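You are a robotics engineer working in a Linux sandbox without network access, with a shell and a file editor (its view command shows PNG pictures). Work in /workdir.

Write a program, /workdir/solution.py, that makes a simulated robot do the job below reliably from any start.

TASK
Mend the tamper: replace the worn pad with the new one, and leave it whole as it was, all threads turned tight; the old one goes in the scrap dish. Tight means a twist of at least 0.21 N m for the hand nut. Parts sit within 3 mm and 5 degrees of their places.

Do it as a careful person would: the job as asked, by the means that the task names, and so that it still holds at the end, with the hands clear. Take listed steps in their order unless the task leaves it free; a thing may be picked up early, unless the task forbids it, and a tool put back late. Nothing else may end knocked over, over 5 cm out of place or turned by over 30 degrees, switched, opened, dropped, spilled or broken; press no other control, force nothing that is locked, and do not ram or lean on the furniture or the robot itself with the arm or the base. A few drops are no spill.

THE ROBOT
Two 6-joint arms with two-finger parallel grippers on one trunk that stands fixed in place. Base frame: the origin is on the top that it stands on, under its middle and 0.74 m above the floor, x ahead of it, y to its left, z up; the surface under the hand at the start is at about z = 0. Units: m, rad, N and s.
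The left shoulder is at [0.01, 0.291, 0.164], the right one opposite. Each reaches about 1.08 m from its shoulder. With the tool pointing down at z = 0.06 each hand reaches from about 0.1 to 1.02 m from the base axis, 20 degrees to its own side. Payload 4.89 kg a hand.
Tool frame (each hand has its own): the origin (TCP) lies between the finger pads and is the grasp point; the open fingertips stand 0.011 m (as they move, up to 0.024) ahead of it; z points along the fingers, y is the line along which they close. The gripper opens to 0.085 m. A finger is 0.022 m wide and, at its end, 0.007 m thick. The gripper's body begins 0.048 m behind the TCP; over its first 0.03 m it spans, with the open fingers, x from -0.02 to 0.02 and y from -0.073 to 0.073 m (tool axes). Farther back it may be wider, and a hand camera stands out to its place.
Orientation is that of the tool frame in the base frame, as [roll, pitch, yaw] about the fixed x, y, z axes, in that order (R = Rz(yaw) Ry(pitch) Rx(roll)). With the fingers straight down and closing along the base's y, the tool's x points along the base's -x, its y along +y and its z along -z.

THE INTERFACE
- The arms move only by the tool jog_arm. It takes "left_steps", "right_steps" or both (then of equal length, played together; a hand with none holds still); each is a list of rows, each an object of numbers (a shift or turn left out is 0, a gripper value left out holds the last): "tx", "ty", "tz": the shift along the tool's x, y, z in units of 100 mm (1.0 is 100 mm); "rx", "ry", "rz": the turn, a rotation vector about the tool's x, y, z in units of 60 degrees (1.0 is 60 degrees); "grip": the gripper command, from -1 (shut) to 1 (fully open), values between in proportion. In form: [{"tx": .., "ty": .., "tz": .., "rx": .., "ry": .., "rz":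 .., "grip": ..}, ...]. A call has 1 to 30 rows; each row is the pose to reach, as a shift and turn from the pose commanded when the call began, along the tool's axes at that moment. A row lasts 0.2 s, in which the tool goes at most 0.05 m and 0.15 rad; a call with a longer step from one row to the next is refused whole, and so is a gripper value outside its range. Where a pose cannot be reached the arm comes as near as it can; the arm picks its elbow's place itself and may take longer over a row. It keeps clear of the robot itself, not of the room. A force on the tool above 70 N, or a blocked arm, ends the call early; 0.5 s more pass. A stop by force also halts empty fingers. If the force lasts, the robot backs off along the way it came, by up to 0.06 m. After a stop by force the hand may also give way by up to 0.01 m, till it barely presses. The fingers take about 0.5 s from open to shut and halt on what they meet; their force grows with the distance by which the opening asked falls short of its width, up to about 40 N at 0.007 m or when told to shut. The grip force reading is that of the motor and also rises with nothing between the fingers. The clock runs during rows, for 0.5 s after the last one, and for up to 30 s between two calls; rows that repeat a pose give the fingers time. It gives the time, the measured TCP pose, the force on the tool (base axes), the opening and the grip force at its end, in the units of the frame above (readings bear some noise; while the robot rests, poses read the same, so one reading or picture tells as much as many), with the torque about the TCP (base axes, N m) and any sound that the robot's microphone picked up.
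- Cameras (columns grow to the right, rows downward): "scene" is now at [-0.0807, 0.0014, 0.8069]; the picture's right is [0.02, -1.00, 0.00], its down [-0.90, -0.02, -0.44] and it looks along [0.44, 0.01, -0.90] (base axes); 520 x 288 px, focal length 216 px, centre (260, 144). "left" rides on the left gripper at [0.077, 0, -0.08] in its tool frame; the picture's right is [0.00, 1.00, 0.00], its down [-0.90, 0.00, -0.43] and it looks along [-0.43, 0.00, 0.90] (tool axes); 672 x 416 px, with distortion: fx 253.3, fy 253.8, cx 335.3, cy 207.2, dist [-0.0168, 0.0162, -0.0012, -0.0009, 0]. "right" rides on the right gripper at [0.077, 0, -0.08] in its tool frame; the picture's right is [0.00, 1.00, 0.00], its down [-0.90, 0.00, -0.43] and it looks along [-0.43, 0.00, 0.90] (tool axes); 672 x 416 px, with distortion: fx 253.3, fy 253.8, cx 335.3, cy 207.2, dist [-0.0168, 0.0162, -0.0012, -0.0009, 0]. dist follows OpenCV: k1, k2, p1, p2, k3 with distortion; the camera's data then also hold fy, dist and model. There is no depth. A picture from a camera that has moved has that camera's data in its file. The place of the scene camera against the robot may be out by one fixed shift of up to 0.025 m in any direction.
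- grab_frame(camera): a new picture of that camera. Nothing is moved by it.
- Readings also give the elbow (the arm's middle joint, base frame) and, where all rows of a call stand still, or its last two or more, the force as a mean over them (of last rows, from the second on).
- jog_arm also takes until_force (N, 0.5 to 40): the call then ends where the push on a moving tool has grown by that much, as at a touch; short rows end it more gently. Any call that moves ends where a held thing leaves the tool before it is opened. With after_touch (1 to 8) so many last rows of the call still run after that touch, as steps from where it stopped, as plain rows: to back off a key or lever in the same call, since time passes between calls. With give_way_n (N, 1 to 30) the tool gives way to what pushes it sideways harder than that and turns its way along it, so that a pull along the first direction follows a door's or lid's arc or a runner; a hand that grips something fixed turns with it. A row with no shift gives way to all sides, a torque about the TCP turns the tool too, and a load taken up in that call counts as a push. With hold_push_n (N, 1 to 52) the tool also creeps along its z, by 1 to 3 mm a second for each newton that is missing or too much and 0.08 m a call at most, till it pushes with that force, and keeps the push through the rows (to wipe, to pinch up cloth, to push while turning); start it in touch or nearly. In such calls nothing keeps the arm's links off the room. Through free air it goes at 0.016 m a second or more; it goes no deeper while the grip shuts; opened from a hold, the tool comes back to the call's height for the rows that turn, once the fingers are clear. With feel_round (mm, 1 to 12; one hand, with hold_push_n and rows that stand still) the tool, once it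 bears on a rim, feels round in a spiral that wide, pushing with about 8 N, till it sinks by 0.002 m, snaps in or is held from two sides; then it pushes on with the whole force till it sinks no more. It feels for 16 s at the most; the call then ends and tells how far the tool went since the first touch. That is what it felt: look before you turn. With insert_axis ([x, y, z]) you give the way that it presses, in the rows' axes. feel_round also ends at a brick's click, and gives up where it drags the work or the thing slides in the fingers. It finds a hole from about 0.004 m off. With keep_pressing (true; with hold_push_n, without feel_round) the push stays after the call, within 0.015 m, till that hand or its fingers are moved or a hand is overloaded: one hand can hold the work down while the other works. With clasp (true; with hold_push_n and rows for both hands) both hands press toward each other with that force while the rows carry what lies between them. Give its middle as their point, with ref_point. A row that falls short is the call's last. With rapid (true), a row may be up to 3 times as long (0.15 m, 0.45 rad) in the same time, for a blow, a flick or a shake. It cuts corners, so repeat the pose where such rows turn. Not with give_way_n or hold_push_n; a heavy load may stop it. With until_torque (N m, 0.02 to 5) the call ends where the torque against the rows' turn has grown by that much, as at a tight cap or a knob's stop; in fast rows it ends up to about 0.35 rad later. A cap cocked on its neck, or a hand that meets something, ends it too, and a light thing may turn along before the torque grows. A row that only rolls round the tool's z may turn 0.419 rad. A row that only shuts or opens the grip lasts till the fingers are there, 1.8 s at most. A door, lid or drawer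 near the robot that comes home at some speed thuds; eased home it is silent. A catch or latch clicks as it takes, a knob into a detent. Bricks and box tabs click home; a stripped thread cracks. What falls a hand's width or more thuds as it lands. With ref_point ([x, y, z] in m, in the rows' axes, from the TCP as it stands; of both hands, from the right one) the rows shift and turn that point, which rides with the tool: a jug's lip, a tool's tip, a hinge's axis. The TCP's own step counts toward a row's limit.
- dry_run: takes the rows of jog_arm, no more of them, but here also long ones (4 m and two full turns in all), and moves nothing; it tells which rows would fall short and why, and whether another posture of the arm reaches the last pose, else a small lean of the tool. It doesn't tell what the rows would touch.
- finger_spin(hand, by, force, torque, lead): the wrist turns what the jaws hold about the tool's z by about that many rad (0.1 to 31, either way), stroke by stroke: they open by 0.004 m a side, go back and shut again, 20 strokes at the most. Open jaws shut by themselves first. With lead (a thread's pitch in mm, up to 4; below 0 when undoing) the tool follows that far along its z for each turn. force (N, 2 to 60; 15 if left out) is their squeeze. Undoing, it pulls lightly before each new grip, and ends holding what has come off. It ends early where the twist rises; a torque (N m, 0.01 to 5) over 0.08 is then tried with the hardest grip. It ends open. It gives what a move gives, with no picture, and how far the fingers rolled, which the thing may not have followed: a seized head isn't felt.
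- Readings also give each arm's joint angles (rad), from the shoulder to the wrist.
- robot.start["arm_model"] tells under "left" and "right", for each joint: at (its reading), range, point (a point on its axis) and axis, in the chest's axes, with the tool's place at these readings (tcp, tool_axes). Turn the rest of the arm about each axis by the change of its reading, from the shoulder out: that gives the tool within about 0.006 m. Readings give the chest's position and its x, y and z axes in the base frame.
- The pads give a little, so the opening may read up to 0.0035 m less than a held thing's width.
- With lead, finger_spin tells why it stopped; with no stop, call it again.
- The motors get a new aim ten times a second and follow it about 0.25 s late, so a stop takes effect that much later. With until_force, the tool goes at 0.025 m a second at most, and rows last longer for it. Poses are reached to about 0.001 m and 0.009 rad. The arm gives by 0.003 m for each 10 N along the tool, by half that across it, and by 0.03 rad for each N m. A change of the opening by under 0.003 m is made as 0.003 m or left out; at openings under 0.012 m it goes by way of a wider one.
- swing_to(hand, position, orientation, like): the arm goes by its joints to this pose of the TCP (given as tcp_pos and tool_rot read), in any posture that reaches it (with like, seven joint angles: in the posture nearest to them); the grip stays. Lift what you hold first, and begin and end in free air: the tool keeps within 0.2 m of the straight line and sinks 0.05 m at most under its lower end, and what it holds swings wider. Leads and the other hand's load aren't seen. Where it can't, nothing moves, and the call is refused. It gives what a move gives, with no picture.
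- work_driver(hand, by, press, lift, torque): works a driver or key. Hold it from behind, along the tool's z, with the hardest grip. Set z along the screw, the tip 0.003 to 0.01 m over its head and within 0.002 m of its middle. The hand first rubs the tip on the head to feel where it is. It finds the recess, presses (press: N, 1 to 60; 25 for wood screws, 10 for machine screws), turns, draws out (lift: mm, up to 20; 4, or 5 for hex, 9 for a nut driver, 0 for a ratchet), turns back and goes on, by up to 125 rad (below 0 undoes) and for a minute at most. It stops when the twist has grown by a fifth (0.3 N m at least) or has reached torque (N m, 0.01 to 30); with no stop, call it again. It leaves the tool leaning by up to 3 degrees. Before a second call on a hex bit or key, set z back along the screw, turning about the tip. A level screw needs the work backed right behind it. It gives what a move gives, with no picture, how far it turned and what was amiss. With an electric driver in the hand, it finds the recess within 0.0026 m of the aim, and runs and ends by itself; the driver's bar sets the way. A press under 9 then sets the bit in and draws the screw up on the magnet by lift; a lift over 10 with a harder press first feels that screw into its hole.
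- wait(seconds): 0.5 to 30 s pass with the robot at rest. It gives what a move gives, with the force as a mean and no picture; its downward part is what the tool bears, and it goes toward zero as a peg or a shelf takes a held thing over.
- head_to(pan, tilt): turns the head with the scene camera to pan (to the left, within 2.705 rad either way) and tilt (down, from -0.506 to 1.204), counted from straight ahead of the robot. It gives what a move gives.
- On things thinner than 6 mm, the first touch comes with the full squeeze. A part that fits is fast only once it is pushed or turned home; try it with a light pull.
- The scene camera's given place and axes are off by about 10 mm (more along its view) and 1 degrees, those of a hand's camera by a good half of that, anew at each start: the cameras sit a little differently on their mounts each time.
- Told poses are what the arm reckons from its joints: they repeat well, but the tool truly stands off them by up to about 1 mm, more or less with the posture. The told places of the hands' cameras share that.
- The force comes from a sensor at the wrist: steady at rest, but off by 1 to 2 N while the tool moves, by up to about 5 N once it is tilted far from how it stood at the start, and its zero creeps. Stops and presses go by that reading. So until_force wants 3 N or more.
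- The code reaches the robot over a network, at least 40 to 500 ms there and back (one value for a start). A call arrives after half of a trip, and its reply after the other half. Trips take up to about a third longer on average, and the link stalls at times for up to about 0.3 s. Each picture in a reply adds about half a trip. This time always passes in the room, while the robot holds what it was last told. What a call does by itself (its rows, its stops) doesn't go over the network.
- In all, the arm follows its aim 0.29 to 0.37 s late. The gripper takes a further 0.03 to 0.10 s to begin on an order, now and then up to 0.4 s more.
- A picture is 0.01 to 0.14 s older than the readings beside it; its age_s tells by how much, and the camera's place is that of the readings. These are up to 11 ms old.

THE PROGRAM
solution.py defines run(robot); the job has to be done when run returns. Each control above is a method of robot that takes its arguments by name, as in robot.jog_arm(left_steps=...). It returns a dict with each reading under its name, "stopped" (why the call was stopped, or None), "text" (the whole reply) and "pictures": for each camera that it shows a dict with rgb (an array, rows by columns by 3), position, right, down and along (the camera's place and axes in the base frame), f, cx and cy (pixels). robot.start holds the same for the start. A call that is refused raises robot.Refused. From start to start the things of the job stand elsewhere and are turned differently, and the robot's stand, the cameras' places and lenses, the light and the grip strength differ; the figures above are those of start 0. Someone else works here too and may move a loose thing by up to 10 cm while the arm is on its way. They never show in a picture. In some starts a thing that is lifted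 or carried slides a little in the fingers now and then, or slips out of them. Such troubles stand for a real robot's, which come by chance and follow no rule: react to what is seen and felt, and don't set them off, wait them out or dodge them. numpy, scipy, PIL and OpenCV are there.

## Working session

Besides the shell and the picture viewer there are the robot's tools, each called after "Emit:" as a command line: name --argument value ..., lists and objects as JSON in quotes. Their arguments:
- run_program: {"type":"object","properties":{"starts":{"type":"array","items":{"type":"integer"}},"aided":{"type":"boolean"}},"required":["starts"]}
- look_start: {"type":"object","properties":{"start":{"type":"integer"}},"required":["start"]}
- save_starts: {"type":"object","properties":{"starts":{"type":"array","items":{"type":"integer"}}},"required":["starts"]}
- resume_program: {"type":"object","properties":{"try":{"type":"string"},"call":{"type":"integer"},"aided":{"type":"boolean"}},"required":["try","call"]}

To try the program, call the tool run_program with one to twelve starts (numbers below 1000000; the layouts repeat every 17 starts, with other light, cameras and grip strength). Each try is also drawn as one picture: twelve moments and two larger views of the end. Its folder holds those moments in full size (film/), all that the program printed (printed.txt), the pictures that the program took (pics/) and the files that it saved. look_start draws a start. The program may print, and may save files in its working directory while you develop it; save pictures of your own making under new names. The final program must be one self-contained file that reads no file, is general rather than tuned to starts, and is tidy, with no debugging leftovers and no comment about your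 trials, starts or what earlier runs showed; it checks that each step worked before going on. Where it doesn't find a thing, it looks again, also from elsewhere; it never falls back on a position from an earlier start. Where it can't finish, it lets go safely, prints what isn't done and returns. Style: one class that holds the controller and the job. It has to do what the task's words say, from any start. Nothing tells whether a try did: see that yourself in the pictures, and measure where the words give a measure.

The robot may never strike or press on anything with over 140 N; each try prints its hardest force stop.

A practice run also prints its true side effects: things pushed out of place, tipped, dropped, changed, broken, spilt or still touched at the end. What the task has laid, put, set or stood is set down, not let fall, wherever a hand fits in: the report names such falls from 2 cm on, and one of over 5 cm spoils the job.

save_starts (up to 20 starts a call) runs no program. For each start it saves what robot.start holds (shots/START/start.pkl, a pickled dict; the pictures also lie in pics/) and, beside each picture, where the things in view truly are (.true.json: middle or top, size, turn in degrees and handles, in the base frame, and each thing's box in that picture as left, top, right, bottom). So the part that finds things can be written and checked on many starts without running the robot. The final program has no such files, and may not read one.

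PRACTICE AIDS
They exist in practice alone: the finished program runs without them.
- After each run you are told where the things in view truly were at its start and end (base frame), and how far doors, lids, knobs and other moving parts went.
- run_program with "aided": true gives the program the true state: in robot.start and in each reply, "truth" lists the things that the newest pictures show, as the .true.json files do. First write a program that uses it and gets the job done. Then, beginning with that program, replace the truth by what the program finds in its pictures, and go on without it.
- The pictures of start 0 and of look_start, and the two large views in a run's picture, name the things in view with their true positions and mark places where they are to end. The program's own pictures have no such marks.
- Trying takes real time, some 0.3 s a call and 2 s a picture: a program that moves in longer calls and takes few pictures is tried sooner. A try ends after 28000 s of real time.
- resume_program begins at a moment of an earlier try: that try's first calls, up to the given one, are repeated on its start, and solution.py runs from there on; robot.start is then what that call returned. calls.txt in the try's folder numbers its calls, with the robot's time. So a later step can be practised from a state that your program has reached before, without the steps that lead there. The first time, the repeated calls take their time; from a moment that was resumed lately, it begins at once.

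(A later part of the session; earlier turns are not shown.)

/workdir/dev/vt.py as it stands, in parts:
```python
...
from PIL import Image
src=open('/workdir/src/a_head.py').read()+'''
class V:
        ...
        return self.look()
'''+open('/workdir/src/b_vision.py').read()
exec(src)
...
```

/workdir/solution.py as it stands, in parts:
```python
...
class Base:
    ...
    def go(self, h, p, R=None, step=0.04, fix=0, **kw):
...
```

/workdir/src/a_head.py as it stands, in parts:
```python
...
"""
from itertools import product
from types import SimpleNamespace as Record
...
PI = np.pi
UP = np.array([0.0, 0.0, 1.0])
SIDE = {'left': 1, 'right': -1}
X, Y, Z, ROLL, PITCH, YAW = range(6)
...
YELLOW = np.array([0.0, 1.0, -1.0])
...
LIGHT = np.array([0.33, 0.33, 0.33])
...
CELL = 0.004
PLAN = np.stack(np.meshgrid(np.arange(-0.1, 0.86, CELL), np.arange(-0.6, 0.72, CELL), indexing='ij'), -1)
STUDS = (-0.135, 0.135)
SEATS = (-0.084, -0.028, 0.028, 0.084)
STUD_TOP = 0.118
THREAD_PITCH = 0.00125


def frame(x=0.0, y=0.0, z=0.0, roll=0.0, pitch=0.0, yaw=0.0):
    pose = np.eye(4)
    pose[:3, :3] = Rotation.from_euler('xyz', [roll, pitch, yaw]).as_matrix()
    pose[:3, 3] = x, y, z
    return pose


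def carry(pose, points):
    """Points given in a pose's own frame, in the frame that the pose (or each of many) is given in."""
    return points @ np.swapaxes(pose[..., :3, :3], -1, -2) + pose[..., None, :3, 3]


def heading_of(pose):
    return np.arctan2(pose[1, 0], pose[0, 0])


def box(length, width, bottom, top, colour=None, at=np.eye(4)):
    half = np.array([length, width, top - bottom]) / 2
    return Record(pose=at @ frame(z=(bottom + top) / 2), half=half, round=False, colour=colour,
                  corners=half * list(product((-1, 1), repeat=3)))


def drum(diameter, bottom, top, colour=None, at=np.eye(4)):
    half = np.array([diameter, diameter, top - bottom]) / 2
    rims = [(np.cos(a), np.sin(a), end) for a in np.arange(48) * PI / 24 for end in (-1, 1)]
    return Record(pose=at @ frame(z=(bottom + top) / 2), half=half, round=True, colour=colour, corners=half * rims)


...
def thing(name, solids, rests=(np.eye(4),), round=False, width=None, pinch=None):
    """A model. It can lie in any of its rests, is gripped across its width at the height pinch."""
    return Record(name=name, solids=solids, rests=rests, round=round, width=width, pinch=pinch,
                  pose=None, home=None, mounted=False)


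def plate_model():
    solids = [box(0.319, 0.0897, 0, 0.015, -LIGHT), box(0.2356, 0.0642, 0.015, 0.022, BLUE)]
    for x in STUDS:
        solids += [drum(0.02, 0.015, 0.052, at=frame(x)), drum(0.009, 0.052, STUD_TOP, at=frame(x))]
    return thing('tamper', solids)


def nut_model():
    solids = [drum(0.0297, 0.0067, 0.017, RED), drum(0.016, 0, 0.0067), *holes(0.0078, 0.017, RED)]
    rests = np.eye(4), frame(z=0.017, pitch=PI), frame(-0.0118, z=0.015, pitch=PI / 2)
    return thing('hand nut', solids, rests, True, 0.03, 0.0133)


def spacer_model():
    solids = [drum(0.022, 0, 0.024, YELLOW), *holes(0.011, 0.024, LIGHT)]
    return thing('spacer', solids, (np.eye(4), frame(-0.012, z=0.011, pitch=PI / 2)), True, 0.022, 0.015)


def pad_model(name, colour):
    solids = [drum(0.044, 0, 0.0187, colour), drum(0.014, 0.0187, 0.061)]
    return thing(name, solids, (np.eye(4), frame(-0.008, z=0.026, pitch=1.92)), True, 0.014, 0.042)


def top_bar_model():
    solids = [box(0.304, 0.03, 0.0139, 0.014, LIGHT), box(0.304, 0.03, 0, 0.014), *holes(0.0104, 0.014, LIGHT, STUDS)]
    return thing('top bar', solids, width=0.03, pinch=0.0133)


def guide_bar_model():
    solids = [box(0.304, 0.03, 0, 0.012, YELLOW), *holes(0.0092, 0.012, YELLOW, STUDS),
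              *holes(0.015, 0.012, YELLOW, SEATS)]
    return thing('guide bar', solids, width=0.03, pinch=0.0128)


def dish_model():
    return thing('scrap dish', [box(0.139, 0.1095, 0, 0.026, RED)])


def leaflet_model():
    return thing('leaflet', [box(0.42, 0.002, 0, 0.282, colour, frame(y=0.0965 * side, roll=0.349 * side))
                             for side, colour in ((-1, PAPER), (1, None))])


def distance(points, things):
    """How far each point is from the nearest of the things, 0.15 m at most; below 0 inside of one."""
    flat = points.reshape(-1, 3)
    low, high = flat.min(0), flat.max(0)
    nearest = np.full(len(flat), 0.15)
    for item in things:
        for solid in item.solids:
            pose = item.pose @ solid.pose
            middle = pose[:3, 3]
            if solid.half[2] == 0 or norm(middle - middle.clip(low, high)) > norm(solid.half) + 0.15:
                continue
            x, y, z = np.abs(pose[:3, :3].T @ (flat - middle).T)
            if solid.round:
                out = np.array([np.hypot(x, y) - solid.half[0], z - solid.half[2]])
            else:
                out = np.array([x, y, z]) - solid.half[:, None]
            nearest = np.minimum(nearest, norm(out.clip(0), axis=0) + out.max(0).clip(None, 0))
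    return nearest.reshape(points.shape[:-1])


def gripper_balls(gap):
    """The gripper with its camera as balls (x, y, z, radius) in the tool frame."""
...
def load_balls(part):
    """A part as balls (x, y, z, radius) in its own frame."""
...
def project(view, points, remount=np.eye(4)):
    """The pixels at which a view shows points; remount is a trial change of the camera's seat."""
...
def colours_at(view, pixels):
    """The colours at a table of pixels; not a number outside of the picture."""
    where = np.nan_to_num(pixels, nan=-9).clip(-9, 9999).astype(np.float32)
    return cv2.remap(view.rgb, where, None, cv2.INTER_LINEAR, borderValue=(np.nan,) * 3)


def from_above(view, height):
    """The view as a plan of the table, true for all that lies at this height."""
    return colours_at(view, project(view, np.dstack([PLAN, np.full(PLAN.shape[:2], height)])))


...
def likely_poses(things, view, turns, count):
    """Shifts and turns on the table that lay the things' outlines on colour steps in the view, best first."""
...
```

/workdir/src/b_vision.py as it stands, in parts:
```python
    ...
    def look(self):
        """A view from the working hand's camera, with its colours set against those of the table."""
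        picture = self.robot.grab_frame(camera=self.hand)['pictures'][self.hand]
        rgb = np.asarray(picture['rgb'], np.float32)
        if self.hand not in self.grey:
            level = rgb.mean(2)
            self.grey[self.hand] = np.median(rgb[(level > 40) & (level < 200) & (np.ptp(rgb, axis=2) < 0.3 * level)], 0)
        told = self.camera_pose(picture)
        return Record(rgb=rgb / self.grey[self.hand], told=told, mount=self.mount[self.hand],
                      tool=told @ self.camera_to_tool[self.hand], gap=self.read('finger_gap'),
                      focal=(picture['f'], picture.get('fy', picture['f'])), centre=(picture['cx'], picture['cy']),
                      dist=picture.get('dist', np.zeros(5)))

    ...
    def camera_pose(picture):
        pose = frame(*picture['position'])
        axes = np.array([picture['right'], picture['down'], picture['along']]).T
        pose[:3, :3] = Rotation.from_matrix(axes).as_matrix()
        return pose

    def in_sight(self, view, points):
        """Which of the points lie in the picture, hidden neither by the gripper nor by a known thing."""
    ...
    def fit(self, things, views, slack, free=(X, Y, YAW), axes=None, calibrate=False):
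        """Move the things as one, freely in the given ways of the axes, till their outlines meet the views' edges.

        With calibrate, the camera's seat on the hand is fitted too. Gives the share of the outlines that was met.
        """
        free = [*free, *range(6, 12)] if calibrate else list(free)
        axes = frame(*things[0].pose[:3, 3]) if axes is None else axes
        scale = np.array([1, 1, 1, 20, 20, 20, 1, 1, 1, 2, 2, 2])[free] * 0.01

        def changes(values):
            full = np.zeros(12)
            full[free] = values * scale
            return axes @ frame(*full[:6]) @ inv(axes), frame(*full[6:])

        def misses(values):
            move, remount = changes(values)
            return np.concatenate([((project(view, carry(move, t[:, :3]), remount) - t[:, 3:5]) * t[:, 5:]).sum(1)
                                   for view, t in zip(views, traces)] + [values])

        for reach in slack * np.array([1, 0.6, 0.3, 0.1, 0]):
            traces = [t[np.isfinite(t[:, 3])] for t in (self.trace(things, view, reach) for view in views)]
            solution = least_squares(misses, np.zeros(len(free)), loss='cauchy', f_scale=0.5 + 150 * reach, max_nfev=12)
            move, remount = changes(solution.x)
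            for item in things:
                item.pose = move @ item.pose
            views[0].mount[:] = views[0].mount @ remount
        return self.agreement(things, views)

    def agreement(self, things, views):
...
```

View /workdir/v/m.png

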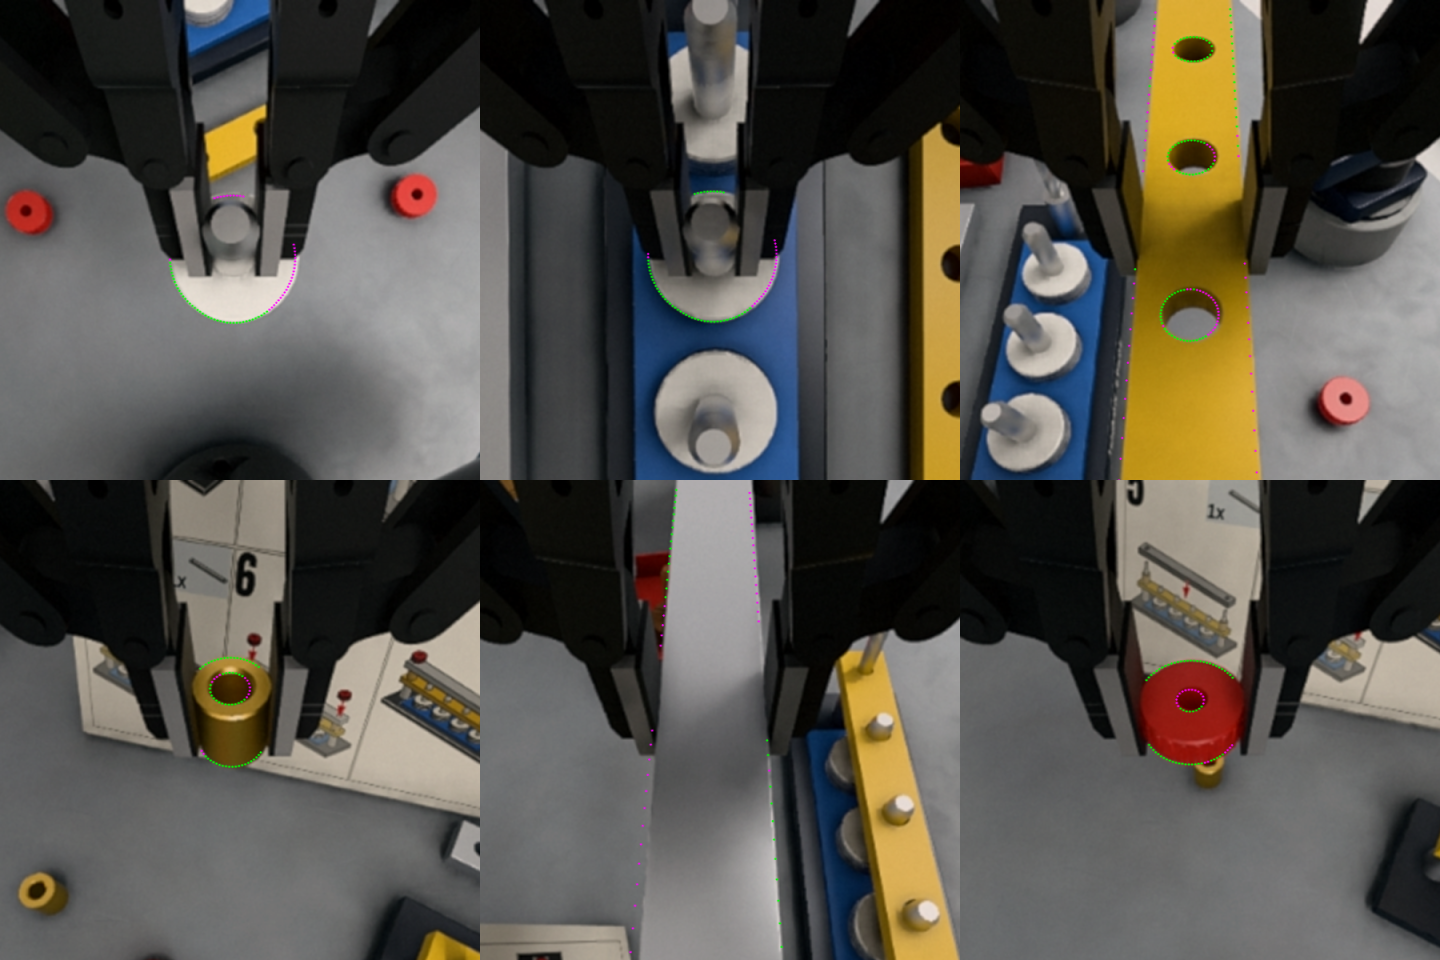

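```bash
cd /workdir; python3 - <<'E'
a=open('src/a_head.py').read()
a=a.replace('''THREAD_PITCH = 0.00125
''','''THREAD_PITCH = 0.00125
SNUG, TIGHT = 0.22, 0.4

PINCH = 0.0127  # how far ahead of the TCP the fingers bear on a part
PLAY = 0.018  # how much wider than a part the fingers open
ROLL_LIMIT = 2.95
LEANS = (0.0, 0.3, 0.55, 0.8, -0.4, 1.15)
TURNS = np.arange(-6, 6) * PI / 6
LOOK_HEIGHT = 0.24
STATIONS = ((0.42, 0.2), (0.42, -0.2), (0.32, 0.0), (0.52, 0.4), (0.52, -0.4), (0.58, 0.0))
GOOD_FIT = 0.55
TRIES = 6
''')
a=a.replace('''def heading_of(pose):''','''def tool_pose(x, y, z, heading, lean=0.0):
    """Fingers down, the camera toward heading; a lean lifts the camera's side."""
    return frame(x, y, z, PI, -lean, heading)


def raised(pose, by=0.0, to=-np.inf):
    return frame(z=max(by, to - pose[2, 3])) @ pose


def heading_of(pose):''')
a=a.replace("pose=None, home=None, mounted=False)","pose=None, home=None, on_tamper=None)")
a=a.replace('''def distance(points, things):''','''def robot_model(shoulders):
    solids = [drum(0.11, 0, 0.12), box(0.2, 0.08, 0.05, 0.8, at=frame(-0.07))]
    for x, y, z in shoulders:
        solids += [drum(0.16, 0, 0.1, at=frame(x, y)), drum(0.13, 0.1, z + 0.08, at=frame(x, y))]
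    return thing('robot', solids)


def upright(part):
    return part.pose[2, 2] > 0.95


def distance(points, things):''')
open('src/a_head.py','w').write(a)
b=open('src/b_vision.py').read()
b=b.replace('''            views[0].mount[:] = views[0].mount @ remount
''','''            views[0].mount[:] = views[0].mount @ remount
            self.update_poses()
''')
b+='''
    def refine(self, item, views, slack=0.006, calibrate=False):
        """Fit a thing that stands on the table; it keeps its pose unless the views bear out the new one."""
        before = item.pose
        things = [item] + [nut for nut in self.nuts if item is self.tamper and nut.on_tamper is not None]
        free = (X, Y) if item.round and upright(item) else (X, Y, YAW)
        quality = self.fit(things, views, slack, free, calibrate=calibrate)
        if quality < GOOD_FIT and not calibrate:
            item.pose = before
            self.update_poses()
        return quality

    def recognise(self, item, view):
        """Search one view for a thing, in each way that it can lie. Tells whether it is there."""
        last = item.pose
        others = [other for other in self.known() if other is not item and other.on_tamper is None]
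        middle = -PI / 2 if last is None else heading_of(last)
        found = []
        for rest in item.rests:
            item.pose = rest
            self.update_poses()
            if item.round:
                turns = [0.0] if abs(rest[2, 2]) > 0.95 else TURNS
            else:
                turns = middle + np.arange(-30, 30) * PI / 60
            things = [item] + [nut for nut in self.nuts if item is self.tamper and nut.on_tamper is not None]
            for place in list(likely_poses(things, view, turns, 5)):
                item.pose = place @ rest
                self.update_poses()
                if distance(carry(item.pose, item.solids[0].pose[None, :3, 3]), others)[0] > 0.004:
                    found.append((self.refine(item, [view], 0.012) + 0.1 * upright(item), item.pose))
        quality, pose = max(found, key=lambda entry: entry[0], default=(0, None))
        item.pose = pose if quality > GOOD_FIT + 0.15 else last
        self.update_poses()
        return item.pose is not last

    def overviews(self, near=None):
        """Go from one high station to the next, the nearest first, and give the view from each."""
        stations = STATIONS if near is None else sorted(STATIONS, key=lambda station: norm(station - near[:2, 3]))
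        for x, y in stations:
            hands = [self.hand] if self.held else sorted(SIDE, key=lambda hand: hand != self.hand)
            if self.approach([(hand, tool_pose(x, y, 0.38, PI, 0.45), []) for hand in hands]) is not None:
                yield self.look()

    def find(self, item, views=()):
        """Find a thing anew: in the views at hand, else from the high stations."""
        for view in chain(views, self.overviews(item.pose)):
            if self.recognise(item, view):
                return
        raise RuntimeError(f'the {item.name} is nowhere to be seen')

    def map_table(self, views):
        """Mark the cells where some view shows the bare table."""
        bare = np.zeros(PLAN.shape[:2], np.uint8)
        for view in views:
            plan = cv2.blur(from_above(view, 0), (2, 2))
            level = plan.mean(2)
            bare |= (level > 0.45) & (level < 1.8) & (np.ptp(plan, axis=2) < 0.13 * level)
        self.bare = cv2.erode(cv2.medianBlur(bare, 5), np.ones((7, 7))).astype(bool)
'''
open('src/b_vision.py','w').write(b)
a=open('src/a_head.py').read().replace("from itertools import product","from itertools import chain, islice, product"); open('src/a_head.py','w').write(a)
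E
cat > src/b0_init.py <<'E'


class Mender:
    """The controller and the job. A step that goes wrong raises RuntimeError and is tried again."""

    def __init__(self, robot):
        self.robot = robot
        self.reading = start = robot.start
        self.hand = None  # the hand at work; the other one is parked
        self.held = None
        self.grasp = None  # the held part's pose in the tool frame
        self.grey = {}
        self.mount = {hand: np.eye(4) for hand in SIDE}  # how each camera sits off its told place
        self.camera_to_tool = {hand: inv(self.camera_pose(start['pictures'][hand])) @ self.tool(hand) for hand in SIDE}
        self.shoulder = {hand: np.add(start['chest position'], start['arm_model'][hand]['point'][0]) for hand in SIDE}
        self.parking = {hand: tool_pose(0.5, 0.2 * side, 0.8, PI, -1.0) for hand, side in SIDE.items()}
        self.bare = None
        self.reserved = {}

        self.body = robot_model(self.shoulder.values())
        self.body.pose = np.eye(4)
        self.tamper, self.dish, self.leaflet = plate_model(), dish_model(), leaflet_model()
        self.new_pad = pad_model('new pad', LIGHT)
        self.pads = [self.mounted(pad_model('pad', LIGHT), x, 0.015) for x in SEATS]
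        self.guide_bar = self.mounted(guide_bar_model(), 0, 0.052)
        self.spacers = [self.mounted(spacer_model(), x, 0.064) for x in STUDS]
        self.top_bar = self.mounted(top_bar_model(), 0, 0.088)
        self.nuts = [self.mounted(nut_model(), x, 0.102) for x in STUDS]
        self.parts = [self.new_pad, *self.pads, self.guide_bar, *self.spacers, self.top_bar, *self.nuts]

    # What is where

    @staticmethod
    def mounted(part, x, z):
        part.home = part.on_tamper = frame(x, 0, z)
        return part

    def known(self):
        return [item for item in (self.body, self.tamper, self.dish, self.leaflet, *self.parts) if item.pose is not None]

    def update_poses(self):
        """The parts on the tamper go where the tamper goes."""
        for part in self.parts:
            if part.on_tamper is not None:
                part.pose = None if self.tamper.pose is None else self.tamper.pose @ part.on_tamper

    def read(self, name, hand=None):
        return self.reading[f'{hand or self.hand}_{name}']

    def tool(self, hand=None):
        return frame(*self.read('tcp_pos', hand), *self.read('tool_rot', hand))
E
cat > src/c_plan.py <<'E'

    # Planning

    def arm(self, hand, poses):
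        """For each tool pose: balls round the arm's links, the wrist's roll, and whether the arm can take it."""
        side, shoulder = SIDE[hand], self.shoulder[hand]
        axis = poses[:, :3, 2]
        wrist = poses[:, :3, 3] - 0.242 * axis
        x, y, _ = (wrist - shoulder).T
        radius = np.hypot(x, y).clip(0.134)
        azimuth = np.arctan2(y, x) + side * np.arcsin(0.1333 / radius)
        ahead = np.stack([np.cos(azimuth), np.sin(azimuth), 0 * azimuth], 1)
        inward = side * np.cross(ahead, UP)
        link = side * np.cross(inward, axis)
        link /= norm(link, axis=1, keepdims=True)
        forearm_end = wrist - 0.1 * link - 0.127 * inward
        reach, rise = ((forearm_end - shoulder) * ahead).sum(1), forearm_end[:, 2] - shoulder[2]
        span = np.hypot(reach, rise)
        slope = np.arctan2(rise, reach) + np.arccos(((0.425 ** 2 + span ** 2 - 0.392 ** 2) / (0.85 * span)).clip(-1, 1))
        elbow = shoulder + 0.425 * (np.cos(slope)[:, None] * ahead + np.sin(slope)[:, None] * UP)
        centres = ([shoulder + out * inward for out in (0.07, 0.11, 0.15)]
                   + [shoulder + 0.138 * inward + share * (elbow - shoulder) for share in (0.2, 0.4, 0.6, 0.8, 1)]
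                   + [elbow + share * (forearm_end - elbow) for share in (0.25, 0.5, 0.75, 1)]
                   + [wrist - 0.1 * link, wrist])
        roll = np.arctan2((poses[:, :3, 1] * link).sum(1), -(poses[:, :3, 0] * link).sum(1))
        able = (radius > 0.21) & (span < 0.805) & (np.abs(roll) < ROLL_LIMIT) & (axis[:, 2] < -0.3)
        return Record(centres=np.stack(centres, 1), radii=np.array([0.08] * 3 + [0.06] * 11), roll=roll, able=able)

    def clearance(self, hand, poses, gap, skip=None, laden=False):
        """For each tool pose, the room left round the arm, the gripper and, if laden, the held part."""
        poses = np.asarray(poses)
        things = [item for item in self.known() if item is not skip and item is not self.held]
        arm = self.arm(hand, poses)
        other = next(name for name in SIDE if name != hand)
        parked = self.arm(other, self.parking[other][None])
        balls = gripper_balls(gap)
        if laden and self.held:
            load = load_balls(self.held)
            balls = np.vstack([balls, np.hstack([carry(self.grasp, load[:, :3]), load[:, 3:]])])
        centres, radii = carry(poses, balls[:, :3]), balls[:, 3]
        links = np.hstack([arm.centres[:, :7], parked.centres.repeat(len(poses), 0)])
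        apart = norm(centres[:, :, None] - links[:, None], axis=3) - np.append(arm.radii[:7], parked.radii)
        over_table = np.where(radii > 0.01, centres[..., 2], np.inf)
        room = (np.minimum.reduce([distance(centres, things), apart.min(2), over_table]) - radii).min(1)
        arm_room = (distance(arm.centres, [item for item in things if item is not self.body]) - arm.radii).min(1)
        return np.where(arm.able, np.minimum(room, arm_room), -1)

    def line(self, hand, start, end, step=0.04):
        """Tool poses, a row apart, straight from start to end; the wrist rolls the way round that is open to it."""
        normal = np.cross(start[:3, 2], end[:3, 2])
        swing = normal * np.arctan2(norm(normal), start[:3, 2] @ end[:3, 2]) / max(norm(normal), 1e-9)
        twist = heading_of((Rotation.from_rotvec(swing).as_matrix() @ start[:3, :3]).T @ end[:3, :3])
        shift = end[:3, 3] - start[:3, 3]
        for turn in (twist, twist - np.copysign(2 * PI, twist)):
            count = int(np.ceil(max(norm(shift) / step, np.hypot(norm(swing), turn) / 0.125, 1)))
            share = np.arange(1, count + 1)[:, None] / count
            poses = np.tile(np.eye(4), (count, 1, 1))
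            poses[:, :3, :3] = (Rotation.from_rotvec(share * swing).as_matrix() @ start[:3, :3]
                                @ Rotation.from_rotvec(share * turn * UP).as_matrix())
            poses[:, :3, 3] = start[:3, 3] + share * shift
            if np.abs(np.diff(self.arm(hand, np.array([start, *poses])).roll)).max() < PI:
                break
        return list(poses)

    def route(self, hand, start, end):
        """Tool poses from start to end that keep clear of everything, or None."""
        gap = self.read('finger_gap', hand)
        at_start, at_end = self.clearance(hand, [start, end], gap, laden=True)
        if at_end < 0:
            return None
        ways = [[]]
        for height in (0.19, 0.28, 0.42):
            first, last = raised(start, to=height), raised(end, to=height)
            ways.append([first, last])
            for pose in (first, last):
                ways.append([first, frame(*(0.34, 0.05 * SIDE[hand]) - pose[:2, 3]) @ pose, last])
        for way in ways:
            stops = [start, *way, end]
            poses = [pose for a, b in zip(stops, stops[1:]) if not np.allclose(a, b) for pose in self.line(hand, a, b)]
            poses = poses or [end]
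            if self.clearance(hand, poses, gap, laden=True).min() > min(0.012, at_start, at_end) - 0.002:
                return poses
        return None

    def ranked(self, options, gap, skip=None):
        """Options (cost, hand, tool pose, more) that are clear, as (hand, tool pose, more), the handiest first."""
        scored = []
        for hand in SIDE:
            own = [option for option in options if option[1] == hand]
            if not own:
                continue
            poses = np.array([option[2] for option in own])
            room = self.clearance(hand, poses, gap, skip)
            rolls = self.arm(hand, np.array([self.tool(hand), *poses])).roll
            far = norm(poses[:, :3, 3] - self.shoulder[hand], axis=1)
            costs = (60 * (0.015 - room).clip(0) + 0.08 * np.abs(rolls[1:] - rolls[0]) + 0.04 * np.abs(rolls[1:])
                     + 6 * (far - 0.68).clip(0) + 6 * (0.28 - far).clip(0) + 0.5 * (hand != self.hand))
            scored += [(option[0] + cost, option[1:]) for option, cost, free in zip(own, costs, room) if free > 0.001]
        return [option for _, option in sorted(scored, key=lambda entry: entry[0])]

    def grips(self, part):
        """Tool poses that grip a part with the fingers closing level, each with its cost."""
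        if part.round and abs(part.pose[2, 2]) > 0.95:
            headings = heading_of(self.tamper.pose) + TURNS
        else:
            along = part.pose[:2, 2 if part.round else 0]
            headings = np.arctan2(along[1], along[0]) + np.array([0, PI])
        x, y, z = carry(part.pose, part.pinch * UP[None])[0]
        for heading, lean in product(headings, LEANS):
            lowest = 0.0025 + 0.01 * np.cos(lean) + 0.011 * abs(np.sin(lean))
            yield 2.5 * abs(lean), tool_pose(x, y, max(z, lowest), heading, lean) @ frame(z=-PINCH)

    def spots(self, part, near):
        """Upright poses for a part on the bare table, well clear of all else, each with its cost; best first."""
        turns = [0.0] if part.round else TURNS
        cells = PLAN[::6, ::6].reshape(-1, 2)
        cells = cells[(cells[:, 0] > 0.1) & (cells[:, 0] < 0.62) & (np.abs(cells[:, 1]) < 0.45)]
        poses = np.repeat([frame(yaw=heading_of(part.pose) + turn) for turn in turns], len(cells), 0)
        poses[:, :2, 3] = np.tile(cells, (len(turns), 1))
        balls = load_balls(part)[::2]
        points = carry(poses, balls[:, :3])
        others = [item for item in self.known() if item is not part]
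        others += [ghost for name, ghost in self.reserved.items() if name != part.name]
        room = (distance(points, others) - balls[:, 3]).min(1)
        index = np.rint((points[..., :2] - PLAN[0, 0]) / CELL).astype(int).clip(0, np.array(PLAN.shape[:2]) - 1)
        usable = (room > 0.018) & self.bare[index[..., 0], index[..., 1]].all(1)
        cramped = (0.3 - cdist(poses[:, :2, 3], [shoulder[:2] for shoulder in self.shoulder.values()])).clip(0).sum(1)
        cramped += (0.18 - norm(poses[:, :2, 3], axis=1)).clip(0)
        costs = (3 * norm(poses[:, :2, 3] - near[:2, 3], axis=1) + 15 * (0.055 - room).clip(0) + 15 * cramped
                 + 0.15 * np.abs(np.repeat(turns, len(cells))))
        return [(costs[i], poses[i]) for i in costs.argsort() if usable[i]]

    def places(self, part, target):
        """Poses in which a part may end on the tamper, in the dish or (with no target) on the table, with costs."""
        if target is self.tamper:
            places = [(0, target.pose @ part.home)]
        elif target is self.dish:
            places = [(0, target.pose @ frame(z=0.004))]
        else:
            places = self.spots(part, part.pose if part.home is None else self.tamper.pose @ part.home)
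            places = places[:12] + places[12:300:12]
        return [(cost, pose @ frame(yaw=turn)) for cost, pose in places for turn in (TURNS if part.round else [0])]

    def strokes(self, hand, pose, sense):
        """Clear rolls of the wrist about a tool pose's axis as options; each holds its first pose and the others."""
        rolls = np.arange(-15, 16) * 0.19 * sense
        poses = [pose @ frame(yaw=roll) for roll in rolls - self.arm(hand, pose[None]).roll[0]]
        nut = min(self.nuts, key=lambda nut: norm(nut.pose[:3, 3] - pose[:3, 3]))
        clear = self.clearance(hand, poses, nut.width + PLAY, nut) > 0.002
        return [(0.15 * (30 - size), hand, poses[first], poses[first + 2:first + size + 1:2])
                for size in (30, 26, 22, 18, 14, 10) for first in range(0, 31 - size, 2)
                if clear[first:first + size + 1].all()]
E
cat > src/d_move.py <<'E'

    # Moving

    def jog(self, rows, **guard):
        """Play rows on the working hand. Tells whether the guard (until_force or the like) stopped them."""
        rows = [{key: float(value) for key, value in row.items()} for row in rows]
        self.reading = self.robot.jog_arm(**{f'{self.hand}_steps': rows}, **guard)
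        if self.held:
            self.held.pose = self.tool() @ self.grasp
            if abs(self.read('finger_gap') - self.held.width) > 0.004:
                part, self.held = self.held, None
                raise RuntimeError(f'the {part.name} slipped out of the fingers')
        stopped = self.reading['stopped']
        if stopped and not guard:
            raise RuntimeError(stopped)
        return bool(stopped)

    def rows_to(self, poses):
        """Rows for tool poses, in whole steps of the arm's aim, which goes by millimetres and half degrees."""
        def axes(angles):
            return Rotation.from_euler('xyz', np.round(np.array(angles) * 360 / PI) * PI / 360)

        back = axes(self.read('tool_rot')).inv()
        rows = []
        for pose in poses:
            shift = back.apply(np.round(pose[:3, 3] - self.read('tcp_pos'), 3))
            turn = (back * axes(Rotation.from_matrix(pose[:3, :3]).as_euler('xyz'))).as_rotvec()
            rows.append(dict(zip(('tx', 'ty', 'tz', 'rx', 'ry', 'rz'), map(float, (*shift * 10, *turn * 3 / PI)))))
        return rows

    def follow(self, poses, **guard):
        """Go through tool poses and come to rest at the last. Tells whether the guard stopped the move."""
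        poses = [*poses, poses[-1]]
        for first in range(0, len(poses), 23):
            if self.jog(self.rows_to(poses[first:first + 23]), **guard):
                return True
        if not guard and norm(self.tool()[:3, 3] - poses[-1][:3, 3]) > 0.008:
            raise RuntimeError('the arm fell short of its aim')
        return False

    def move(self, pose, step=0.04, **guard):
        return self.follow(self.line(self.hand, self.tool(), pose, step), **guard)

    def settle(self, pose):
        """Go to a pose in free air, as exactly as the arm's steps allow."""
        self.move(pose)
        for _ in range(2):
            if max(abs(value) for value in self.rows_to([pose])[0].values()) > 1e-4:
                self.follow([pose])

    def rise(self, by, step=0.04, **guard):
        """Go straight up or down from the pose last asked for, keeping any strain to the side as it is."""
        count = int(np.ceil(abs(by) / step))
        shift = self.tool()[2, :3] * by * 10
        rows = [dict(zip(('tx', 'ty', 'tz'), shift * i / count)) for i in range(1, count + 1)]
        return self.jog(rows + rows[-1:], **guard)

    def roll(self, angle, pitch=0.0, step=0.41, **guard):
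        """Roll the wrist clockwise by angle, going ahead by pitch for each turn."""
        count = int(np.ceil(abs(angle) / step))
        turned = angle * np.arange(1, count + 1) / count
        rows = [dict(rz=a * 3 / PI, tz=a / (2 * PI) * pitch * 10) for a in turned]
        return self.jog(rows + rows[-1:], **guard)

    def set_gap(self, gap):
        self.jog([dict(grip=min(gap / 0.0425 - 1, 1))])

    def push(self):
        """The upward force on the tool."""
        return self.read('wrist_force')[2]

    def park(self):
        if self.hand:
            poses = self.route(self.hand, self.tool(), self.parking[self.hand])
            self.follow(poses or self.line(self.hand, self.tool(), self.parking[self.hand]))
            self.hand = None

    def in_reach(self, poses):
        """Whether the robot itself finds these tool poses, one after the other, in reach."""
        stride = len(poses) // 28 + 1
        try:
            reply = self.robot.dry_run(**{f'{self.hand}_steps': self.rows_to(poses[::-1][::stride][::-1])})
        except self.robot.Refused:
            return False
        return 'fall short' not in reply['text']

    def approach(self, options):
        """Go to the first of the options (hand, pose, later poses) that can be carried out, and give it; else None."""
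        for hand, pose, later in islice(options, 24):
            poses = self.route(hand, self.tool(hand), pose)
            if poses is None:
                continue
            if hand != self.hand:
                self.park()
                self.hand = hand
            if self.in_reach(poses + later):
                self.follow(poses)
                return later
        return None
E
cat > src/e_job.py <<'E'

    # Handling parts

    def lifted(self, part, pose, on_tamper):
        """The tool pose that holds a part clear above where it is gripped or set down with this pose."""
        if on_tamper:
            return raised(pose, to=STUD_TOP + 0.018 + part.pinch + PINCH)
        return raised(pose, 0.06)

    def reach_for(self, part, options):
        """Go above a part by one of the options, measure where it is, and lower the open fingers round it.

        Gives the option's further poses. The options are a function, since the part may turn out to have moved.
        """
        base = part if part.on_tamper is None else self.tamper
        for _ in range(TRIES):
            poses = self.approach((hand, raised(pose, to=LOOK_HEIGHT), [pose, *more]) for hand, pose, more in options())
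            if poses is None:
                raise RuntimeError(f'no way to grip the {part.name}')
            grip = inv(part.pose) @ poses[0]
            self.set_gap(part.width + PLAY)
            views = [self.look()]
            if self.refine(base, views) >= GOOD_FIT:
                self.move(self.lifted(part, part.pose @ grip, base is self.tamper))
                views.insert(0, self.look())
                if self.refine(base, views[:1]) >= GOOD_FIT:
                    break
            self.find(base, views[:1])
        else:
            raise RuntimeError(f'the {part.name} could not be measured')
        self.refine(base, views, 0.002)
        pose = part.pose @ grip
        self.settle(self.lifted(part, pose, base is self.tamper))
        if self.rise(pose[2, 3] - self.tool()[2, 3], 0.01, until_force=8):
            raise RuntimeError(f'the fingers met something on their way to the {part.name}')
        self.grasp = inv(grip)
        self.grasp[[X, Z], 3] += (inv(self.tool()) @ pose)[[X, Z], 3]
        return poses[1:]

    def clasp(self, part):
        self.set_gap(0)
        if abs(self.read('finger_gap') - part.width) > 0.003:
            raise RuntimeError(f'the fingers did not close on the {part.name}')

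    def lift(self, part):
        """Take the gripped part straight up and off whatever it is on."""
        height = self.lifted(part, self.tool(), part.on_tamper is not None)[2, 3]
        self.held, part.on_tamper = part, None
        if self.rise(height - self.tool()[2, 3], 0.01, until_force=25):
            raise RuntimeError(f'the {part.name} sticks')

    def let_go(self, on_tamper=False):
        """Open the fingers and draw them up, clear of the part."""
        part, self.held = self.held, None
        self.set_gap(part.width + PLAY)
        self.rise(self.lifted(part, self.tool(), on_tamper)[2, 3] - self.tool()[2, 3])

    def pick(self, part, target):
        """Pick a part up so that it can be put on the target; failing that, so that it can be laid on the table."""
        def options():
            gap = part.width + PLAY
            grips = self.ranked([(cost, hand, pose, []) for cost, pose in self.grips(part) for hand in SIDE], gap, part)
            for aim in (target, None):
                places = np.array([pose for _, pose in self.places(part, aim)]).reshape(-1, 4, 4)
                for hand, pose, more in grips:
                    if len(places) and self.clearance(hand, places @ inv(part.pose) @ pose, gap, part).max() > 0.001:
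                        yield hand, pose, more

        self.reach_for(part, options)
        self.clasp(part)
        self.lift(part)

    def has_slid(self, view):
        """Whether the view shows the held part well off its place in the fingers; if so, the new place is kept."""
        part = self.held
        part.pose = view.tool @ self.grasp
        quality = self.fit([part], [view], 0.01, (X, Y, Z, PITCH, YAW), view.tool @ frame(z=PINCH))
        seen = inv(view.tool) @ part.pose
        corners = carry(part.solids[0].pose, part.solids[0].corners)
        moved = (carry(seen, corners) - carry(self.grasp, corners))[:, [X, Z] if part.round else [Z]]
        slid = quality > 0.4 and norm(moved, axis=1).max() > (0.006 if part.round else 0.012)
        if slid:
            self.grasp = seen
        part.pose = view.tool @ self.grasp
        return slid

    def carry_to(self, target):
        """Carry the held part above its place on the target, if any, and give the tool poses for setting it there."""
        part = self.held
        for _ in range(TRIES):
            options = [(cost, self.hand, pose @ inv(self.grasp), []) for cost, pose in self.places(part, target)]
            if target is self.tamper and part.name == 'hand nut':
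                plumb = [pose for _, _, pose, _ in options if pose[2, 2] < -0.999]
                options = self.strokes(self.hand, plumb[0], 1) if plumb else []
            aside = [0.0] if part.round or target is None else [0.06, -0.06]
            poses = self.approach(
                (hand, self.lifted(part, pose, target is self.tamper) @ frame(y=shift),
                 [self.lifted(part, pose, target is self.tamper), pose, *more])
                for hand, pose, more in self.ranked(options, part.width + PLAY) for shift in aside)
            if poses is None:
                raise RuntimeError(f'no way to set the {part.name} down')
            view = self.look()
            if self.has_slid(view):
                if target is self.tamper:
                    raise RuntimeError(f'the {part.name} slid in the fingers')
                continue
            if target is None:
                return poses
            before = target.pose
            if self.refine(target, [view]) >= GOOD_FIT:
                return [target.pose @ inv(before) @ pose for pose in poses]
            self.find(target, [view])
        raise RuntimeError(f'the place for the {part.name} could not be measured')

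    def lay_down(self, target=None):
        """Set the held part down in the dish or on the table."""
        part = self.held
        above, pose = self.carry_to(target)
        self.move(raised(pose, 0.02))
        for depth in (0.003, 0.007, 0.012):
            if self.rise(pose[2, 3] - depth - self.tool()[2, 3], 0.003, until_force=6):
                break
        if self.tool()[2, 3] - pose[2, 3] > 0.008:
            self.move(above)
            self.bare[norm(PLAN - part.pose[:2, 3], axis=2) < 0.03] = False
            raise RuntimeError(f'the {part.name} met something on its way down')
        place = pose @ self.grasp
        self.let_go()
        part.pose = place

    def press_home(self, height):
        """Lower the held part till the tool is down at this height, feeling for the way where the part catches."""
        for _ in range(5):
            while self.tool()[2, 3] > height + 0.0012:
                way = max(height - 0.002 - self.tool()[2, 3], -0.056)
                if self.rise(way, 0.002, until_force=5) or way > -0.056:
                    break
            caught = self.tool()[2, 3]
            if caught < height + 0.002:
                return
            self.jog([{}] * 3, hold_push_n=10, feel_round=4, insert_axis=list(map(float, -self.tool()[2, :3])))
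            if self.tool()[2, 3] > caught - 0.0015:
                break
        raise RuntimeError(f'the {self.held.name} does not go home')

    def put_on(self):
        """Put the held part in its place on the tamper; a nut is screwed on and tightened."""
        part = self.held
        above, pose, *stroke = self.carry_to(self.tamper)
        self.settle(above)
        if stroke:
            self.press_home(pose[2, 3] + 0.009)
            self.screw_on(part, pose[2, 3], 0.38 * len(stroke))
        else:
            self.press_home(pose[2, 3])
            self.let_go(True)
        part.on_tamper = part.home
        self.update_poses()

    # Threads

    def holds_fast(self):
        """Whether the gripped nut resists a light pull."""
        slack = self.push()
        self.rise(0.002)
        pull = slack - self.push()
        self.rise(-0.002)
        return pull > 2.5

    def regrip(self, nut, back):
        """Open the fingers, roll the wrist back and grip the nut again."""
        self.held = None
        self.set_gap(nut.width + 0.01)
        self.roll(back)
        self.clasp(nut)

    def unscrew(self, nut):
        """Undo a nut stroke by stroke and lift it off its stud."""
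        def options():
            pose = next(self.grips(nut))[1]
            return self.ranked([stroke for hand in SIDE for stroke in self.strokes(hand, pose, -1)], nut.width + PLAY, nut)

        stroke = 0.38 * len(self.reach_for(nut, options))
        self.clasp(nut)
        for _ in range(int(90 / stroke)):
            self.roll(-stroke, THREAD_PITCH)
            nut.on_tamper = raised(nut.on_tamper, stroke / (2 * PI) * THREAD_PITCH)
            self.update_poses()
            if not self.holds_fast():
                return self.lift(nut)
            self.regrip(nut, stroke)
        raise RuntimeError('the hand nut does not come off')

    def screw_on(self, nut, height, stroke):
        """Run the held nut down its thread till the tool is at this height, tighten it and let go."""
        def wrist():
            return self.arm(self.hand, self.tool()[None]).roll[0]

        first = wrist()
        for _ in range(int(70 / stroke)):
            snug = self.roll(stroke, THREAD_PITCH, until_torque=SNUG)
            nut.on_tamper = raised(nut.home, max(self.tool()[2, 3] - height, 0))
            self.regrip(nut, first - wrist() - 0.001)
            if snug or self.tool()[2, 3] < height - 0.003:
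                break
        if abs(self.tool()[2, 3] - height) > 0.003:
            raise RuntimeError('the hand nut did not run down its thread')
        for _ in range(4):
            if self.roll(1.1, THREAD_PITCH, 0.04, until_torque=TIGHT):
                self.held = nut
                return self.let_go(True)
            self.regrip(nut, first - wrist())
        raise RuntimeError('the hand nut does not get tight')

    # The job

    def calibrate(self, overview):
        """Find how the working hand's camera really sits, from views of the tamper in many poses."""
        views = [overview]
        for along, height in ((0.0, 0.3), (0.06, 0.19), (-0.06, 0.19)):
            x, y, _ = carry(self.tamper.pose, np.array([[along, 0, 0]]))[0]
            poses = np.array([tool_pose(x, y, height, heading_of(self.tamper.pose) + turn) for turn in TURNS[::3]])
            rolls = self.arm(self.hand, np.array([self.tool(), *poses])).roll
            for pose in poses[np.argsort(rolls[1:] * -np.sign(rolls[0]))]:
                if self.approach([(self.hand, pose, [])]) is not None:
                    views.append(self.look())
            self.refine(self.tamper, views, 0.025 if along == 0 else 0.01, calibrate=True)
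        if len(views) < 6 or self.refine(self.tamper, views, 0.003, calibrate=True) < GOOD_FIT:
            raise RuntimeError(f'the {self.hand} camera could not be calibrated')

    def survey(self):
        """Park the arms, calibrate both cameras and find the things of the job."""
        for self.hand in SIDE:
            self.park()
        views = []
        for hand, station in zip(SIDE, STATIONS):
            self.approach([(hand, tool_pose(*station, 0.38, PI, 0.45), [])])
            views.append(self.look())
            for item in (self.tamper, self.leaflet):
                if item.pose is None:
                    self.find(item, views)
            self.calibrate(views[-1])
        self.refine(self.leaflet, views, 0.02)
        for item in (self.dish, self.new_pad):
            self.find(item, views)
        self.map_table(views)
        for bar in (self.top_bar, self.guide_bar):
            for _, pose in self.spots(bar, bar.pose)[:1]:
                self.reserved[bar.name] = Record(solids=bar.solids, pose=pose)

    def worn_pad(self):
        """Tell the worn pad, which is brown, from the others."""
        for view in self.overviews(self.tamper.pose):
            browns = []
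            for pad in self.pads:
                points = carry(pad.pose, drum(0.03, 0.0187, 0.0187).corners + 0.0187 * UP)
                colours = colours_at(view, project(view, points)[None])[0][self.in_sight(view, points)]
                browns.append(np.median(colours @ (1, 0, -1) / colours.sum(1)) if len(colours) > 20 else 0)
            if sum(brown > 0.2 for brown in browns) == 1:
                worn = self.pads[np.argmax(browns)]
                worn.name, worn.solids[0].colour = 'worn pad', YELLOW
                return worn
        raise RuntimeError('the worn pad cannot be told from the others')

    def recover(self):
        """After a setback: get clear of the work, and lay down what the hand still holds."""
        if not self.held:
            self.set_gap(min(self.read('finger_gap') + 0.015, 0.06))
        self.rise(max(0.17 - self.tool()[2, 3], 0.01), 0.01, until_force=30)
        if self.held:
            self.lay_down()

    def bring(self, part, target):
        """Bring a part onto the tamper, into the dish or (with no target) onto the table, through any setbacks."""
        for attempt in range(TRIES):
            try:
                if attempt:
                    self.recover()
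                if part.name == 'hand nut' and part.on_tamper is not None:
                    self.unscrew(part)
                else:
                    self.pick(part, target)
                return self.put_on() if target is self.tamper else self.lay_down(target)
            except (RuntimeError, self.robot.Refused) as setback:
                reason = setback
        raise RuntimeError(reason)

    def mend(self):
        stack = [*self.nuts, self.top_bar, *self.spacers, self.guide_bar]
        todo = ['take the tamper apart', 'put the worn pad in the scrap dish', 'fit the new pad', 'build the tamper up']
        try:
            self.survey()
            for part in stack:
                self.bring(part, None)
            todo.pop(0)
            worn = self.worn_pad()
            self.bring(worn, self.dish)
            todo.pop(0)
            self.new_pad.home = worn.home
            self.bring(self.new_pad, self.tamper)
            todo.pop(0)
            for part in reversed(stack):
                self.bring(part, self.tamper)
            print('The tamper is mended.')
        except (RuntimeError, self.robot.Refused) as reason:
            print(f'Stopped: {reason}. Not done: {", ".join(todo)}.')
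        self.withdraw()

    def withdraw(self):
        """Let go of everything and take the hand out of the way."""
        try:
            if self.held or self.tool()[2, 3] < 0.14:
                self.recover()
            self.park()
        except (RuntimeError, self.robot.Refused) as reason:
            print(f'The hand could not be drawn back: {reason}.')


def run(robot):
    Mender(robot).mend()
E
cat > dev/build.py <<'E'
import sys
parts=['a_head','b0_init','b_vision','c_plan','d_move','e_job']
def source(): return ''.join(open(f'/workdir/src/{p}.py').read() for p in parts)
if __name__=='__main__':
    s=source()
    for extra in sys.argv[1:]: s+='\n\n'+open(f'/workdir/dev/{extra}.py').read()
    compile(s,'solution.py','exec'); open('/workdir/solution.py','w').write(s); print(len(source().split('\n')),'lines')
E
python3 dev/build.py; python3 -c "import pyflakes" 2>&1; python3 --version
```

```text
1054 lines
Traceback (most recent call last):
  File "<string>", line 1, in <module>
    import pyflakes
ModuleNotFoundError: No module named 'pyflakes'
Python 3.13.15
```

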